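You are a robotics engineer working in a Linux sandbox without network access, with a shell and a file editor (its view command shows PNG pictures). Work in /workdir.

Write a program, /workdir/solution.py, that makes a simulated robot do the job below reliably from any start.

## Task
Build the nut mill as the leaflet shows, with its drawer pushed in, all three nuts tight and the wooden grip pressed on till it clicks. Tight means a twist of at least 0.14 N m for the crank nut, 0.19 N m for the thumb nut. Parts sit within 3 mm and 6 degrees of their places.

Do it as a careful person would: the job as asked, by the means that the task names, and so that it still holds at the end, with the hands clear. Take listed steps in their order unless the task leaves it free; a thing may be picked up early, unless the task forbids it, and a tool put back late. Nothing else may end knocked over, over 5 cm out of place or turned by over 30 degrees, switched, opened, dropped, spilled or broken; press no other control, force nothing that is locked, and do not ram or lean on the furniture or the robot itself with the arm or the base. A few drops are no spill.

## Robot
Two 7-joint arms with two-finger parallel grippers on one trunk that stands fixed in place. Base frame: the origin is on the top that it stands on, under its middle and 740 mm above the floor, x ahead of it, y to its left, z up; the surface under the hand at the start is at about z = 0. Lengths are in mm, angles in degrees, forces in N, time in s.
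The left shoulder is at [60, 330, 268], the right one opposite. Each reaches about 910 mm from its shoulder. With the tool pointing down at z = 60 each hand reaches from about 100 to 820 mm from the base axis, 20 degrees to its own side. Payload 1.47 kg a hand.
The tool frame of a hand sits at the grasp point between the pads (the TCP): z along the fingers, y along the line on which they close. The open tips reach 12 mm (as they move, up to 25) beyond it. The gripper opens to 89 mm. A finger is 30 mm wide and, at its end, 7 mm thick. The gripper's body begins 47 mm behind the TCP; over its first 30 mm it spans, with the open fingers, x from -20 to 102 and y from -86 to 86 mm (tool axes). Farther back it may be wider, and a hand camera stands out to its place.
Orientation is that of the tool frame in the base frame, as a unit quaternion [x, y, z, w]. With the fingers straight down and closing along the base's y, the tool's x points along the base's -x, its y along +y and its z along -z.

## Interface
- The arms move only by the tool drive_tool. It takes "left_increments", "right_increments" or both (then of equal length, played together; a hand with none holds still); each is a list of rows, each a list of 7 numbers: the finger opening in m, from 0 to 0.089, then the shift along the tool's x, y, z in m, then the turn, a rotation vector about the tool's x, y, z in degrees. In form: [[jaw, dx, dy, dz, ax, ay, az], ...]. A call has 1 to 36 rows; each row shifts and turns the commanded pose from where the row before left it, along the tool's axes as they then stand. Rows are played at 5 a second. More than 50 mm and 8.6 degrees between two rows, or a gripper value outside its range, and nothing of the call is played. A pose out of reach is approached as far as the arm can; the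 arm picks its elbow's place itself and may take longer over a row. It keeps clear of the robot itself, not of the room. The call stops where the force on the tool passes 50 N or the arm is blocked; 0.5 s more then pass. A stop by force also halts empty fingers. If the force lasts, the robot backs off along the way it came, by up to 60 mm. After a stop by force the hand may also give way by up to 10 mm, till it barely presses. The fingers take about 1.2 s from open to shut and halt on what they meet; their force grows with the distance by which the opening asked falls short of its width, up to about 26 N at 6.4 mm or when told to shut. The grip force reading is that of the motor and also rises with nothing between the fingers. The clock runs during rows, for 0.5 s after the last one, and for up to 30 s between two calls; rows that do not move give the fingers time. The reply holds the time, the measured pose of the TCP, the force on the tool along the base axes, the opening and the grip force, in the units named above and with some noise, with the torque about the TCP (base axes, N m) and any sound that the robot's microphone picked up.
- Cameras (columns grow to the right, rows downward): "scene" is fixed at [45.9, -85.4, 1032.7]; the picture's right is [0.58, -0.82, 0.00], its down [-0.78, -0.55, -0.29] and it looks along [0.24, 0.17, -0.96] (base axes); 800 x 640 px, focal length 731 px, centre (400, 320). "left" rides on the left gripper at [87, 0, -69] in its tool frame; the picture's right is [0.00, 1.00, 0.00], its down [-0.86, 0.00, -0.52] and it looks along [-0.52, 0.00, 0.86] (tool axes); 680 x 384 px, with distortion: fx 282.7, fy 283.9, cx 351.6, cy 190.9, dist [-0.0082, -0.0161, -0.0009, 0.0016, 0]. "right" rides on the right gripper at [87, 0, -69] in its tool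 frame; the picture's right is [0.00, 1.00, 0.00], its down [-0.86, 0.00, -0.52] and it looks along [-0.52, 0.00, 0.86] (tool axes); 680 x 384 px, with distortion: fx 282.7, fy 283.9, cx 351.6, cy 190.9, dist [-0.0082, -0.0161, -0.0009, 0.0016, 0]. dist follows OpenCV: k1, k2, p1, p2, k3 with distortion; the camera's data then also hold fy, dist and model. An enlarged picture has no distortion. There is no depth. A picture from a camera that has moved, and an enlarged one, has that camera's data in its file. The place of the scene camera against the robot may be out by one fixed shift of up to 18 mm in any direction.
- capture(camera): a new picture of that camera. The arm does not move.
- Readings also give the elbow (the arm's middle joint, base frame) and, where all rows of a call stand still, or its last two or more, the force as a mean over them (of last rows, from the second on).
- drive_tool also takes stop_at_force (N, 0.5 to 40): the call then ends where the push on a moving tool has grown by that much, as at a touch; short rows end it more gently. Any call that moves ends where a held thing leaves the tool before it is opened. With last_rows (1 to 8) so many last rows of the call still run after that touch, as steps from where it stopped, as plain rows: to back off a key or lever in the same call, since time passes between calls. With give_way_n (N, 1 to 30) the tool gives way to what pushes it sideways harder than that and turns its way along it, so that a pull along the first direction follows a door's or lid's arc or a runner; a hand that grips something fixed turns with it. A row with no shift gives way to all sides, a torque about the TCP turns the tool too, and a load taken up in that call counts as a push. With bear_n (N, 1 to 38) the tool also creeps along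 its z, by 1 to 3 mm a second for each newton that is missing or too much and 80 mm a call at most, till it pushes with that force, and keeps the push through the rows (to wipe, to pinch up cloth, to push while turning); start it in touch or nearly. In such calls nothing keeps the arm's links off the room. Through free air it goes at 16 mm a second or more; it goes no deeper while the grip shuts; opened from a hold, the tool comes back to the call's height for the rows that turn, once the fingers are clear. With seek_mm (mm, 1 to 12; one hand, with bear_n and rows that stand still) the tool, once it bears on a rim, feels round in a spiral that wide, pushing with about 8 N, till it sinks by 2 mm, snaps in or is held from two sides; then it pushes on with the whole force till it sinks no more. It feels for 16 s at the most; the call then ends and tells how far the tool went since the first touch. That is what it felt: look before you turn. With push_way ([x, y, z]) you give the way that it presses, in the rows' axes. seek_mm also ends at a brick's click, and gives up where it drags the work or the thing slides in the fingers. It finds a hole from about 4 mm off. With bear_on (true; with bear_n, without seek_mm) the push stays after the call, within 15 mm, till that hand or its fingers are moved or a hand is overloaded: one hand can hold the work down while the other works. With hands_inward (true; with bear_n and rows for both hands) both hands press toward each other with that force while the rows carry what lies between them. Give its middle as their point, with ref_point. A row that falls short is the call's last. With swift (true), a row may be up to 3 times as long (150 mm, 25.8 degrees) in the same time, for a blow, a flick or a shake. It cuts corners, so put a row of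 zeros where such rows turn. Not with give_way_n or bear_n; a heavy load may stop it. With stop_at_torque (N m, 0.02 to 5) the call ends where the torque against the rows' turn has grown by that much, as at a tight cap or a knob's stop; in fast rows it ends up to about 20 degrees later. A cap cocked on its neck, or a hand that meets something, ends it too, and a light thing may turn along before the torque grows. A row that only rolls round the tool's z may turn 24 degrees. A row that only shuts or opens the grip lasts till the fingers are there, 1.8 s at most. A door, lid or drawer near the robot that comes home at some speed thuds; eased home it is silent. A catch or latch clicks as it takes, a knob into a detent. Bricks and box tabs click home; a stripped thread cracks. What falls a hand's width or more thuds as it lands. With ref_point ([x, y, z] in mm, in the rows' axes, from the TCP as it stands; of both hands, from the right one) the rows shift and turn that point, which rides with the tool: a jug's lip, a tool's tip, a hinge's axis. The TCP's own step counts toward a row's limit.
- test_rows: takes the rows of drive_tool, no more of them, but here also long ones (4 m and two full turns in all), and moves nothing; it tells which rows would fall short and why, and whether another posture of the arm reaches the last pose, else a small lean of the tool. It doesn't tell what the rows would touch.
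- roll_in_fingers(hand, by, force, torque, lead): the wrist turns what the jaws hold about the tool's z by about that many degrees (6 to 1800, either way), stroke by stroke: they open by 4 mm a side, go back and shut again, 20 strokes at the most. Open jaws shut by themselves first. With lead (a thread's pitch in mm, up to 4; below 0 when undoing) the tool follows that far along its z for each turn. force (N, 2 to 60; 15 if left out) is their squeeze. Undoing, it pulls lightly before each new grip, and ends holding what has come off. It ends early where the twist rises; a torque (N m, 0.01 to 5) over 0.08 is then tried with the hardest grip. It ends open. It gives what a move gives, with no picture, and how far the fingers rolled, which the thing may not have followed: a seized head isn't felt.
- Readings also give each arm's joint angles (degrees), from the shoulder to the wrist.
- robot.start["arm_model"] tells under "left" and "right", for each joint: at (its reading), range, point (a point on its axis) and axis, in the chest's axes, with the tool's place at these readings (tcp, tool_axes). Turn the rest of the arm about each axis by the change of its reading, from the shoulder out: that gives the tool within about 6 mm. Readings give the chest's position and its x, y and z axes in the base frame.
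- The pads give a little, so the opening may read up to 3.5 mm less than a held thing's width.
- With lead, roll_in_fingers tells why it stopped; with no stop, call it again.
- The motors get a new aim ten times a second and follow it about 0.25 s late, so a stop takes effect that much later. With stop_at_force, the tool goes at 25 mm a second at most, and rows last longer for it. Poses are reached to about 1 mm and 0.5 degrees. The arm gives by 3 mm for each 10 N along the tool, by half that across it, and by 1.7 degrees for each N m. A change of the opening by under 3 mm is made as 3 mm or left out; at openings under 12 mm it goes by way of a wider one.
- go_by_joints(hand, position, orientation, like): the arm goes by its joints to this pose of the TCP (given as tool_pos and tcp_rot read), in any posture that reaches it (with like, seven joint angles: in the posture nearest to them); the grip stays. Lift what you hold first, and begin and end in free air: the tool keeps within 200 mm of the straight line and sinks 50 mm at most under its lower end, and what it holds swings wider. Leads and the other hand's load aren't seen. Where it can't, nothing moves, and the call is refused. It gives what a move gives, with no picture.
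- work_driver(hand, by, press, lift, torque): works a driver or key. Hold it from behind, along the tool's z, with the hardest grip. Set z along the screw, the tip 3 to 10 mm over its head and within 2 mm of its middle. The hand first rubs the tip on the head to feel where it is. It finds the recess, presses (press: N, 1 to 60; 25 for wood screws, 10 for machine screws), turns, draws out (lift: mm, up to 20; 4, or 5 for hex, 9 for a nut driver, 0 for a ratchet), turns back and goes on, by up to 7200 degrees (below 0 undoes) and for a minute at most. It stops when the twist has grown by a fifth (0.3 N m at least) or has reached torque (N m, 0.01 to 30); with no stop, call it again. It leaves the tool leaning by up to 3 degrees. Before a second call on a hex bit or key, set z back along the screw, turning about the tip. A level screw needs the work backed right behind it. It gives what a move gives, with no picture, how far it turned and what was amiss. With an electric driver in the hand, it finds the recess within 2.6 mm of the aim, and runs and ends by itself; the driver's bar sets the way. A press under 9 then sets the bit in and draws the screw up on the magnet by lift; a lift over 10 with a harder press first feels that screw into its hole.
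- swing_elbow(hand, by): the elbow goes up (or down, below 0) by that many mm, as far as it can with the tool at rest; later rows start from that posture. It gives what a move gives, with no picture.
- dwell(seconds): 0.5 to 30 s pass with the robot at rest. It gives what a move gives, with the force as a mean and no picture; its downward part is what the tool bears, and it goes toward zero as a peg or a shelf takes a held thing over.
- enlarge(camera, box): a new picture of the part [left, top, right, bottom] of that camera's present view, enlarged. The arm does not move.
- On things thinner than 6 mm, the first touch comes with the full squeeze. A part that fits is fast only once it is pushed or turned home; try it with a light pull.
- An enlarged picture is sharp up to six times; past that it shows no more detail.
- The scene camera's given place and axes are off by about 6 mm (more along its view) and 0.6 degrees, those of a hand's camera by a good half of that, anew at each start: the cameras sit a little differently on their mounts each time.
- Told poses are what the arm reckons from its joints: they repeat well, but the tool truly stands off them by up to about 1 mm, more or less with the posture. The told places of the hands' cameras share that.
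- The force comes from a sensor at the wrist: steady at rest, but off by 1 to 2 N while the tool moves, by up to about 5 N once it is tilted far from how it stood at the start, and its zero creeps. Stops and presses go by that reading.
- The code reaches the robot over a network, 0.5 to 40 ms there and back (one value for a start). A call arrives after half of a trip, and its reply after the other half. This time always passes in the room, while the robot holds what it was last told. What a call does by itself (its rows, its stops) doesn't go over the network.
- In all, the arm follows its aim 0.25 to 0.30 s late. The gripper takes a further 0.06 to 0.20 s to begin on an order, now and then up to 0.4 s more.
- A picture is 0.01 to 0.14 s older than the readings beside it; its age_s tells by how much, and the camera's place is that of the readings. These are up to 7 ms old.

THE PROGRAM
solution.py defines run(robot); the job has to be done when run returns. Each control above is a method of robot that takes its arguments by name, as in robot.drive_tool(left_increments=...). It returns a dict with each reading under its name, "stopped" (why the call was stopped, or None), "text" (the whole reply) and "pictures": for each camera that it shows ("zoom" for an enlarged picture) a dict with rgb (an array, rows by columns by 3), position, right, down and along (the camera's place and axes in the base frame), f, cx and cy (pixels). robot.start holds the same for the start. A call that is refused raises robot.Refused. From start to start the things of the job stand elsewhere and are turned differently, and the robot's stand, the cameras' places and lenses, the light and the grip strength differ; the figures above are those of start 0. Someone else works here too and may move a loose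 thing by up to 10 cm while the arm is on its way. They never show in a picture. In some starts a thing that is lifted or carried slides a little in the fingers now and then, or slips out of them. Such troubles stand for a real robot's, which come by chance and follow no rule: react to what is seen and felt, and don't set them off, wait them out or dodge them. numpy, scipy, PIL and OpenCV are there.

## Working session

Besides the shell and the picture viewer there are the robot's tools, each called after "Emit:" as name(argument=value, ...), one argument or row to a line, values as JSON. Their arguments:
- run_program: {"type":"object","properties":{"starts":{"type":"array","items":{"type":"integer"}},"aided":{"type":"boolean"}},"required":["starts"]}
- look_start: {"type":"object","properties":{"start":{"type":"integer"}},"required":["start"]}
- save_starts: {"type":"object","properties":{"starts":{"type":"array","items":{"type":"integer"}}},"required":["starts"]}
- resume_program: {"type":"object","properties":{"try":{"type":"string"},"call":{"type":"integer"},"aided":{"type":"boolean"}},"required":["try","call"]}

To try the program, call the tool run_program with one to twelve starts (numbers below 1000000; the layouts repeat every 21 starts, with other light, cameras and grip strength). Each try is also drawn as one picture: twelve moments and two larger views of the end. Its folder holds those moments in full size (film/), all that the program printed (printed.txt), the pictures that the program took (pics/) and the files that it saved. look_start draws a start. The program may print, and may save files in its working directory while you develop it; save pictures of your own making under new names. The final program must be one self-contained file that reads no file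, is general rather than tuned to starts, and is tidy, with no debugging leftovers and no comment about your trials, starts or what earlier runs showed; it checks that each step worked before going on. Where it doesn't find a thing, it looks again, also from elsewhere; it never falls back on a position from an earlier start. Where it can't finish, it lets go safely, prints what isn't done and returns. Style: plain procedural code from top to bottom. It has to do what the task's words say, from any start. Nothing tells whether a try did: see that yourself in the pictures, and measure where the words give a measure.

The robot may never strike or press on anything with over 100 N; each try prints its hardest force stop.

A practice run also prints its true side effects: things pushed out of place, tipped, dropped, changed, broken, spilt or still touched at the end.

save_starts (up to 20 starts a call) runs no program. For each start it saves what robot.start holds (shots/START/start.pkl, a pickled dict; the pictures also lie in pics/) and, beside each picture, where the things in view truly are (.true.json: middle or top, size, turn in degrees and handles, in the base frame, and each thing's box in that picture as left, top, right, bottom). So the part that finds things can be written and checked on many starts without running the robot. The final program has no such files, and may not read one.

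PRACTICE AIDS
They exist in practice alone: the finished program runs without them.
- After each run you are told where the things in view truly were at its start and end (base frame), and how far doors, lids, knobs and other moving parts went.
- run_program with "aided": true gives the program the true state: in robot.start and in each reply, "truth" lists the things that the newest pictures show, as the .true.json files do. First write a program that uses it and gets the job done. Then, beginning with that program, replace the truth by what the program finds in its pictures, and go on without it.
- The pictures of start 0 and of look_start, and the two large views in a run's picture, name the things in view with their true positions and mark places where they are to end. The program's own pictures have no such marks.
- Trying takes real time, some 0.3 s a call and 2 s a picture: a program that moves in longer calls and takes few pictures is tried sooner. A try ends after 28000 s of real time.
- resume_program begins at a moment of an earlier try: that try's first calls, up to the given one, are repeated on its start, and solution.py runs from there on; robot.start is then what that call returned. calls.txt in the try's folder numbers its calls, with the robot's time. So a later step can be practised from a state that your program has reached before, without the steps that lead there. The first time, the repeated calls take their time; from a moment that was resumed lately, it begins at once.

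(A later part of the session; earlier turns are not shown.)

```bash
cd /workdir; wc -l src/*; cat dev/rig.py
```

```text
    11 src/00_head.py
    67 src/10_geometry.py
   142 src/20_shapes.py
   133 src/25_parts.py
   145 src/30_fitting.py
    57 src/35_colours.py
   105 src/40_hands.py
    61 src/43_things.py
   326 src/45_routes.py
   171 src/50_looking.py
   236 src/55_finding.py
   140 src/58_survey.py
   237 src/60_handling.py
   177 src/70_siting.py
   498 src/80_steps.py
  2506 total
"""Dev rig: loads src/*.py into one namespace, logs calls, keeps views, checkpoints."""
import os
for _v in ('OMP_NUM_THREADS','OPENBLAS_NUM_THREADS'): os.environ[_v]='1'
import resource, glob, pickle, time, sys, traceback
for _f in sorted(glob.glob('/workdir/src/[0-9]*.py')): exec(compile(open(_f).read(), _f, 'exec'))
cv2.setNumThreads(1)
np.set_printoptions(precision=1, suppress=True, linewidth=200)
LOG = None
def log(*a):
    global LOG
    if LOG is None: LOG = open('log.txt', 'a', buffering=1)
    print(*a, file=LOG)
_call, _look, _look_wide, _attempt = call, look, look_wide, attempt
T0 = time.time(); CAP = 3300
def call(work, control, **k):
    if time.time() - T0 > CAP: raise SystemExit('real time cap')
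    r = _call(work, control, **k); work['calls'] = work.get('calls', 0) + 1
    if r.get('truth') and control == 'enlarge': work['truth'] = r['truth']
    if control == 'test_rows' and 'every row' not in r['text']: log('   test_rows:', r['text'][:200].replace('\n', ' '))
    for l in r['text'].split('\n'):
        if control not in ('test_rows', 'enlarge', 'capture') and not l.startswith(('left_', 'right_', 'chest', 'time', 'stops so far', 'head pan', 'hardest press', 'fingers rolled', 'strokes', 'left joints', 'right joints')) and l.strip() and ('changed by as much' not in l or k.get('stop_at_force', 0) > 10): log('   #%d %s:' % (work['calls'], control), l[:230])
    return r
def keep(work, v, tag=''):
    v['id'] = work['calls']; os.makedirs('views', exist_ok=True)
    jpg = cv2.imencode('.jpg', v['rgb'], [cv2.IMWRITE_JPEG_QUALITY, 96, cv2.IMWRITE_JPEG_SAMPLING_FACTOR, cv2.IMWRITE_JPEG_SAMPLING_FACTOR_444])[1]
    pickle.dump(dict(view=dict(v, rgb=jpg), things=work['things'], lens=work['lens'], readings={k: x for k, x in work['readings'].items() if k.endswith(('pos', 'rot', 'opening'))}), open('views/%04d%s.pkl' % (work['calls'], tag), 'wb'))
    return v
def load_view(f):
    d = pickle.load(open(f, 'rb')); d['view']['rgb'] = cv2.imdecode(d['view']['rgb'], 1); return d
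def look(work, hand, points): return keep(work, _look(work, hand, points))
def look_wide(work, hand): return keep(work, _look_wide(work, hand), 'w')
def truth_of(work, name):
    f, p = shape_of(name), pose_of(work, name); lo, hi = extent(f, p); m = (lo + hi) / 2
    c = [np.array(o['centre']) - m for o in work.get('truth', ()) if KINDS.get(o['name']) == kind_of(name)]
    h = work['things'][name].get('hand'); A = tool_pose(work, h)[:3, :3] if h else np.eye(3)
    return 'true %s' % (A.T @ min(c, key=np.linalg.norm)) if c else ''
def attempt(work, step, *a):
    log('STEP', getattr(step, '__name__', None) or step.keywords['name'], work.get('calls', 0), 'MB', resource.getrusage(0).ru_maxrss // 1024)
    try: return _attempt(work, step, *a)
    except BaseException:
        log(traceback.format_exc()); checkpoint(work, 'crash'); raise
def show(work, hand, tag=''):
    r = work['readings']; p = tool_pose(work, hand)
    log('#%d' % work.get('calls', 0), tag, 't%.0f' % r['time'], p[:3, 3], 'h%.0f' % bearing(p[:3, 0]), 'F', r[hand + '_wrist_force'], 'op', r[hand + '_opening'], 'cpu%.0f' % time.process_time())
def P(p): return '%s y%.1f t%.1f' % (p[:3, 3], bearing(p[:3, 0]), angle_between(p[:3, 2], (0, 0, 1)))
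def checkpoint(work, tag):
    os.makedirs('state', exist_ok=True)
    d = {k: v for k, v in work.items() if k != 'robot'}; d['readings'] = {k: v for k, v in work['readings'].items() if k != 'pictures'}
    pics = {h: dict(p, rgb=p['rgb'].shape) for h, p in work['robot'].start['pictures'].items()}
    pickle.dump((d, pics), open('state/%s.pkl' % tag, 'wb'))
    log('CHECKPOINT', tag, 'call', work.get('calls', 0))
class _R:
    class Refused(Exception): pass
def restore(robot, run, tag):
    work, pics = pickle.load(open('/workdir/runs/%s/state/%s.pkl' % (run, tag), 'rb'))
    pics = {h: dict(p, rgb=np.zeros(p['rgb'], 'u1')) for h, p in pics.items()}
    if robot is None:
        robot = _R(); robot.start = work['readings']; robot.test_rows = lambda **k: {'text': 'every row is in reach'}
    robot.start['pictures'] = pics
    return dict(work, robot=robot, readings=robot.start)
def draw(v, items, s=1.5, gain=1.5, others=()):
    im = cv2.resize(np.clip(v['rgb'][:, :, ::-1] * float(gain), 0, 255).astype('u1'), None, fx=s, fy=s, interpolation=cv2.INTER_CUBIC)
    for i, (form, pose) in enumerate(items):
        for p in visible_edges(form, pose, v, [*others, *items[:i], *items[i + 1:]])[1]:
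            cv2.circle(im, tuple(np.round(((p + .5) * s - .5) * 16).astype(int)), 16, [(0, 0, 255), (0, 255, 0), (255, 0, 255)][i % 3], -1, cv2.LINE_AA, 4)
    return im
KINDS = {'mill body': 'body', 'meal drawer': 'drawer', 'burr ring': 'ring', 'cone shaft': 'shaft', 'brass hopper': 'hopper', 'bridge bar': 'bar', 'nylon bush': 'bush', 'knurled collar': 'collar', 'crank arm': 'crank', 'long spacer': 'spacer', 'wooden grip': 'grip', 'crank nut': 'crank nut', 'thumb nut': 'thumb nut', 'parts board': 'board'}
```

```bash
cd /workdir; cat src/00_head* src/10_geometry* src/20_shapes* src/25_parts*
```

```text
"""Builds the nut mill."""

from functools import partial
from itertools import islice

import cv2
import numpy as np
from scipy.spatial.distance import cdist
from scipy.spatial.transform import Rotation


# ---------------------------------------------------------------------------------------------
# Poses (4 x 4 matrices; mm and degrees)
# ---------------------------------------------------------------------------------------------

UP = np.array([0, 0, 1.0])


def wrap(angle):
    return (angle + 180) % 360 - 180


def spin(vector):
    """Rotation matrix of a rotation vector."""
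    return cv2.Rodrigues(np.radians(np.asarray(vector, float)))[0]


def spin_of(matrix):
    """Rotation vector of a rotation matrix."""
    return Rotation.from_matrix(matrix).as_rotvec(degrees=True)


def pose_at(place=(0, 0, 0), axes=np.eye(3)):
    pose = np.eye(4)
    pose[:3, :3], pose[:3, 3] = axes, place
    return pose


def flat_pose(x, y, z=0, yaw=0):
    return pose_at((x, y, z), spin((0, 0, yaw)))


def turned(vector):
    return pose_at(axes=spin(vector))


def inverse(pose):
    return pose_at(-pose[:3, :3].T @ pose[:3, 3], pose[:3, :3].T)


def shifted(pose, shift):
    """The pose moved along the base's axes."""
    return pose_at(pose[:3, 3] + shift, pose[:3, :3])


def carry(pose, points):
    return np.asarray(points, float) @ pose[:3, :3].T + pose[:3, 3]


def bearing(vector):
    return np.degrees(np.arctan2(vector[1], vector[0]))


def angle_between(a, b):
    return np.degrees(np.arctan2(np.linalg.norm(np.cross(a, b)), np.dot(a, b)))


def gap_between(a, b):
    """Level distance between the origins of two poses."""
    return np.linalg.norm(a[:2, 3] - b[:2, 3])


def tilt_of(pose):
    return angle_between(pose[:3, 2], UP)


def yaw_of(pose):
    return bearing(pose[:3, 0])
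# ---------------------------------------------------------------------------------------------
# Shapes: solids that hide things, and edges (point, tangent) that show in pictures
# ---------------------------------------------------------------------------------------------

def rim(radius, z, x=0, y=0):
    a = np.linspace(0, 2 * np.pi, int(np.clip(radius * 4, 24, 90)), endpoint=False)
    c, s, o = np.cos(a), np.sin(a), np.zeros_like(a)
    return np.c_[x + radius * c, y + radius * s, z + o, -s, c, o]


def seam(a, b):
    a, b = np.array(a, float), np.array(b, float)
    length = np.linalg.norm(b - a)
    count = int(np.clip(length / 2, 5, 40))
    points = a + np.outer(np.linspace(0.08, 0.92, count), b - a)
    return np.c_[points, np.tile((b - a) / length, (count, 1))]


def frame(x0, x1, y0, y1, z):
    ends = [(x0, y0, z), (x1, y0, z), (x1, y1, z), (x0, y1, z)]
    return np.vstack([seam(ends[i - 1], ends[i]) for i in range(4)])


def block(x0, x1, y0, y1, z0, z1):
    return {'low': np.array([x0, y0, z0], float), 'high': np.array([x1, y1, z1], float)}


def lathe(outer, inner=None, x=0, y=0, outline=True):
    """A turned solid; its profiles are (radius, z) from the foot up."""
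    outer = np.array(outer, float)
    radius = outer[:, 0].max()
    solid = block(x - radius, x + radius, y - radius, y + radius, outer[0, 1], outer[-1, 1])
    inner = np.array([(-1, 0)] if inner is None else inner, float)
    return dict(solid, outer=outer, inner=inner, axis=np.array([x, y]), outline=outline)


def shape(solids, edges=()):
    return {'solids': solids, 'edges': np.vstack([np.zeros((0, 6)), *edges]),
            'low': np.min([s['low'] for s in solids], 0),
            'high': np.max([s['high'] for s in solids], 0)}


def buried(form, points, skin=0.2):
    """Which points lie deeper than skin inside the shape."""
    inside = np.zeros(len(points), bool)
    near = np.flatnonzero(((points > form['low'] + skin) & (points < form['high'] - skin)).all(1))
    for solid in form['solids']:
        p = points[near]
        hit = near[((p > solid['low'] + skin) & (p < solid['high'] - skin)).all(1)]
        if 'outer' in solid:
            p = points[hit]
            r = np.linalg.norm(p[:, :2] - solid['axis'], axis=1)
            outer, inner = (np.interp(p[:, 2], solid[k][:, 1], solid[k][:, 0]) for k in ('outer', 'inner'))
            hit = hit[(r < outer - skin) & (r > inner + skin)]
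        inside[hit] = True
    return inside


def hidden(points, eye, things, skin=0.2):
    """Which points any of the (shape, pose) pairs hides from the eye."""
    covered = np.zeros(len(points), bool)
    for form, pose in things:
        back = inverse(pose)
        start = carry(back, points)
        way = carry(back, eye) - start
        way[np.abs(way) < 1e-9] = 1e-9
        a, b = (form['low'] + min(skin, 0) - start) / way, (form['high'] - min(skin, 0) - start) / way
        enter, leave = np.minimum(a, b).max(1).clip(0), np.maximum(a, b).min(1).clip(max=1)
        rays = np.flatnonzero((leave > enter) & ~covered)
        steps = enter[rays, None] + (leave - enter)[rays, None] * np.linspace(0.08, 1, 28) ** 2
        probes = start[rays, None] + steps[..., None] * way[rays, None]
        covered[rays] = buried(form, probes.reshape(-1, 3), skin).reshape(steps.shape).any(1)
    return covered


def outlines(form, eye):
    """Edges along which the turned solids curve away from an eye (in the shape's axes)."""
    edges = []
    for solid in form['solids']:
        if solid.get('outline'):
            across = eye[:2] - solid['axis']
            for (r0, z0), (r1, z1) in zip(solid['outer'], solid['outer'][1:]):
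                if z1 - z0 > 2:
                    lean = (r0 + (r1 - r0) / (z1 - z0) * (eye[2] - z0)) / np.linalg.norm(across)
                    for side in (-1, 1) if abs(lean) < 0.95 else ():
                        a = np.radians(bearing(across)) + side * np.arccos(lean)
                        way = np.array([np.cos(a), np.sin(a)])
                        edges.append(seam([*solid['axis'] + r0 * way, z0], [*solid['axis'] + r1 * way, z1]))
    return edges


def distance_to(form, points):
    """How far each point lies outside the shape (below zero: inside); hollows count as filled."""
    nearest = np.full(len(points), np.inf)
    for solid in form['solids']:
        beyond = np.maximum(solid['low'] - points, points - solid['high'])
        if 'outer' in solid:
            radius = np.interp(points[:, 2], solid['outer'][:, 1], solid['outer'][:, 0])
            beyond = np.c_[np.linalg.norm(points[:, :2] - solid['axis'], axis=1) - radius, beyond[:, 2]]
        nearest = np.minimum(nearest, np.linalg.norm(beyond.clip(0), axis=1) + beyond.max(1).clip(max=0))
    return nearest


def spread(low, high, step):
    return np.linspace(low, high, int(np.ceil((high - low) / step)) + 1)


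def surface(form):
    """Points all over the shape's surface."""
    if 'surface' not in form:
        points = []
        for solid in form['solids']:
            if 'outer' in solid:
                for z in np.union1d(spread(solid['low'][2], solid['high'][2], 4), solid['outer'][:, 1]):
                    points.append(rim(np.interp(z, *solid['outer'].T[::-1]), z, *solid['axis'])[::2, :3])
            else:
                grid = np.stack(np.meshgrid(*map(spread, solid['low'], solid['high'], (6, 6, 6))), -1).reshape(-1, 3)
                points.append(grid[((grid == solid['low']) | (grid == solid['high'])).any(1)])
        form['surface'] = np.vstack(points)
    return form['surface']


def corners(form, pose, margin=0):
    low, high = form['low'] - margin, form['high'] + margin
    return carry(pose, [(x, y, z) for x in (low[0], high[0]) for y in (low[1], high[1]) for z in (low[2], high[2])])


def extent(form, pose):
    """The least and the greatest coordinates that the shape reaches."""
    low, high = (np.array([solid[key] for solid in form['solids']]) for key in ('low', 'high'))
    middles, halves = carry(pose, (low + high) / 2), (high - low) / 2 @ np.abs(pose[:3, :3]).T
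    return (middles - halves).min(0), (middles + halves).max(0)


def middle_of(form, pose):
    return carry(pose, (form['low'] + form['high']) / 2)


def resting(form, axes, place=(0, 0, 0)):
    """The pose with those axes that has the shape's middle over the place and its underside level with it."""
    pose = pose_at(axes=axes)
    return shifted(pose, np.subtract(place, (*middle_of(form, pose)[:2], carry(pose, surface(form))[:, 2].min())))
# ---------------------------------------------------------------------------------------------
# The mill's parts. Each has its origin under its middle, with z up as it is built in.
# ---------------------------------------------------------------------------------------------

POST_X = 58
CRANK_THROW = 76
PARTS = ('drawer', 'ring', 'shaft', 'hopper', 'spacer 1', 'spacer 2', 'bar', 'thumb nut 1', 'thumb nut 2',
         'bush', 'collar', 'crank', 'crank nut', 'grip')
ROUND = ('ring', 'hopper', 'spacer', 'thumb nut', 'bush', 'collar', 'crank nut', 'grip')
TWO_FACED = ('spacer', 'bush', 'collar', 'bar')
ON_BOARD = {'bar': flat_pose(0, -3, 18), 'shaft': flat_pose(0, 42.3, 11)}


def kind_of(name):
    return name.rstrip(' 12')


def shape_of(name):
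    return SHAPES[kind_of(name)]


def uprights(x0, x1, y0, y1, z0, z1):
    return np.vstack([seam((x, y, z0), (x, y, z1)) for x in (x0, x1) for y in (y0, y1)])


def box_edges(x0, x1, y0, y1, z0, z1):
    return np.vstack([frame(x0, x1, y0, y1, z0), frame(x0, x1, y0, y1, z1), uprights(x0, x1, y0, y1, z0, z1)])


def body_shape():
    """The posts stand along x; the drawer's slot opens toward -y."""
    solids = [block(-80, 80, -65.2, 65.2, 0, 6), block(-76, 76, -61, 61, 6, 9), block(-71.8, 71.8, -56.8, 56.8, 52, 63),
              block(-70, -29, -54, 54, 9, 52), block(29, 70, -54, 54, 9, 52), block(-30, 30, 34, 54, 9, 52),
              lathe([(30, 63), (30, 69.6)], [(25.7, 63), (25.7, 69.6)], outline=False)]
    edges = [frame(-80, 80, -65.2, 65.2, 6), frame(-71.8, 71.8, -56.8, 56.8, 63), rim(30, 69.6), rim(25.7, 69.6),
             rim(9.3, 63.5), rim(5.3, 63.5), rim(16.7, 63.5)]
    for x in (-POST_X, POST_X):
        solids.append(lathe([(4, 63), (4, 144.6), (3, 145.8)], x=x))
        edges.append(rim(3, 145.8, x))
    return shape(solids, edges)


def drawer_shape():
    """The knob is at -y."""
    solids = [block(-27.3, 27.3, -33.7, 53.3, 0, 3), block(-27.3, 27.3, -33.7, -29, 0, 37),
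              block(-27.3, 27.3, 49.4, 53.3, 0, 37), block(-27.3, -23.5, -33.7, 53.3, 0, 37),
              block(23.5, 27.3, -33.7, 53.3, 0, 37), block(-5.5, 5.5, -53.3, -41, 14.5, 25.5)]
    knob = [rim(7.8, y)[:, [0, 2, 1, 3, 5, 4]] + [0, 0, 20, 0, 0, 0] for y in (-52, -43.5)]
    knob += [seam((x, -52, 20), (x, -43.5, 20)) for x in (-7.8, 7.8)]
    return shape(solids, [box_edges(-27.3, 27.3, -33.7, 53.3, 0, 37), frame(-23.5, 23.5, -29, 49.4, 37), *knob])


def sleeve_shape(radius, height, bore, chamfer):
    body = lathe([(radius, 0), (radius, height)], [(bore, 0), (bore, height)])
    return shape([body], [rim(r, z) for r in (radius - chamfer, bore + 0.7) for z in (0, height)])


def nut_shape(radius, boss, bore):
    knurl = radius - 0.25
    body = lathe([(boss, 0), (boss, 3), (knurl, 4), (knurl, 16), (radius - 2, 18)])
    return shape([body], [rim(radius - 2, 18), rim(knurl, 16), rim(knurl, 4), rim(boss, 0), rim(bore, 0)])


def ring_shape():
    body = lathe([(24, 0), (24, 23), (22.9, 24)], [(15.5, 0), (20.4, 24)])
    return shape([body], [rim(22.9, 24), rim(20.4, 24), rim(24, 23), rim(15.5, 0), rim(24, 0)])


def hopper_shape():
    body = lathe([(26.3, 0), (26.3, 12), (42.3, 52)], [(24.3, 0), (24.3, 12), (40.7, 52)])
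    return shape([body], [rim(42.3, 52), rim(40.7, 52), rim(24.3, 0), rim(26.3, 0)])


def shaft_shape():
    """The sides of its square face along x and y."""
    solids = [lathe([(4, 0), (4, 9)]), lathe([(14.5, 9), (6, 31.3)]), lathe([(5, 31.3), (5, 103.6)]),
              block(-3.3, 3.3, -3.3, 3.3, 103.6, 111), lathe([(3, 111), (3, 122.2), (2, 123.5)])]
    return shape(solids, [rim(14.5, 9), rim(6, 31.3), rim(5, 103.6), rim(2, 123.5),
                          frame(-3.3, 3.3, -3.3, 3.3, 111), uprights(-3.4, 3.4, -3.4, 3.4, 103.6, 111)])


def tip_shape():
    """The shaft's upper end, in the shaft's axes."""
    whole = shaft_shape()
    return shape([lathe([(5, 96), (5, 103.6)]), *whole['solids'][3:]], [whole['edges'][whole['edges'][:, 2] > 96]])


def bar_shape():
    holes = [rim(r, z, x) for r, x in ((4.6, -POST_X), (5.6, 0), (4.6, POST_X)) for z in (0, 9.7)]
    return shape([block(-71, 71, -12, 12, 0, 9.7)], [box_edges(-71, 71, -12, 12, 0, 9.7), *holes])


def crank_shape():
    """The origin is under the square hole; the pin is at +x."""
    solids = [block(-11, 86, -10, 10, 0, 9.5), lathe([(4, 9.5), (4, 31), (3, 32)], x=CRANK_THROW)]
    holes = [frame(-3.8, 3.8, -3.8, 3.8, z) for z in (0, 9.5)]
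    return shape(solids, [box_edges(-10.8, 85.8, -9.85, 9.85, 0, 9.5), *holes, rim(3, 32, CRANK_THROW)])


def grip_shape():
    body = lathe([(8, 0), (8.9, 8), (12, 17), (13, 27), (12, 34.3), (8, 40)])
    return shape([body], [rim(8, 0), rim(8, 40), rim(4.5, 0)])


def board_shape():
    """The bar lies along x on the rails; the shaft stands at +y."""
    solids, edges = [block(-90, 90, -62, 62, 0, 7.5)], [box_edges(-90, 90, -62, 62, 0, 7.5)]
    for x in (-30, 30):
        solids.append(block(x - 5, x + 5, -59.5, 16, 7.5, 18))
        edges.append(frame(x - 4.8, x + 4.8, -59.5, 16, 18))
    return shape(solids, edges)


def leaflet_shape():
    """A tent with its ridge along y and its print toward -x."""
    steps = [block(z / 3 - 90, 90 - z / 3, -209, 209, 0, z) for z in range(20, 270, 40)]
    foot, ridge = np.array([(-91, -210, 0), (-91, 210, 0)]), np.array([(0, -210, 270), (0, 210, 270)])
    form = shape(steps, [seam(*foot), seam(foot[0], ridge[0]), seam(foot[1], ridge[1])])
    form['surface'] = np.array([(x, y, 270 - abs(x) * 270 / 91) for x in spread(-91, 91, 2.6) for y in spread(-210, 210, 8)])
    return form


SHAPES = {
    'body': body_shape(), 'drawer': drawer_shape(), 'ring': ring_shape(), 'shaft': shaft_shape(),
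    'hopper': hopper_shape(), 'spacer': sleeve_shape(10, 60, 4.5, 0), 'bar': bar_shape(),
    'thumb nut': nut_shape(13, 8, 4.2), 'bush': sleeve_shape(12, 10, 5.5, 0.5), 'collar': sleeve_shape(13.8, 15, 5.5, 0.3),
    'crank': crank_shape(), 'crank nut': nut_shape(11, 7, 3.3), 'grip': grip_shape(), 'board': board_shape(),
    'leaflet': leaflet_shape(), 'arm base': shape([lathe([(65, 0), (65, 10), (52, 150), (56, 300)])]),
    'tip': tip_shape(),
    'post': shape([lathe([(4, 134), (4, 144.6), (3, 145.8)])], [rim(3, 145.8)]),
    'pin': shape([lathe([(4, 22), (4, 31), (3, 32)], x=CRANK_THROW)], [rim(3, 32, CRANK_THROW)]),
    'mast': shape([lathe([(53, 0), (53, 90)]), lathe([(34, 90), (34, 700)], x=-12)]),
}
```

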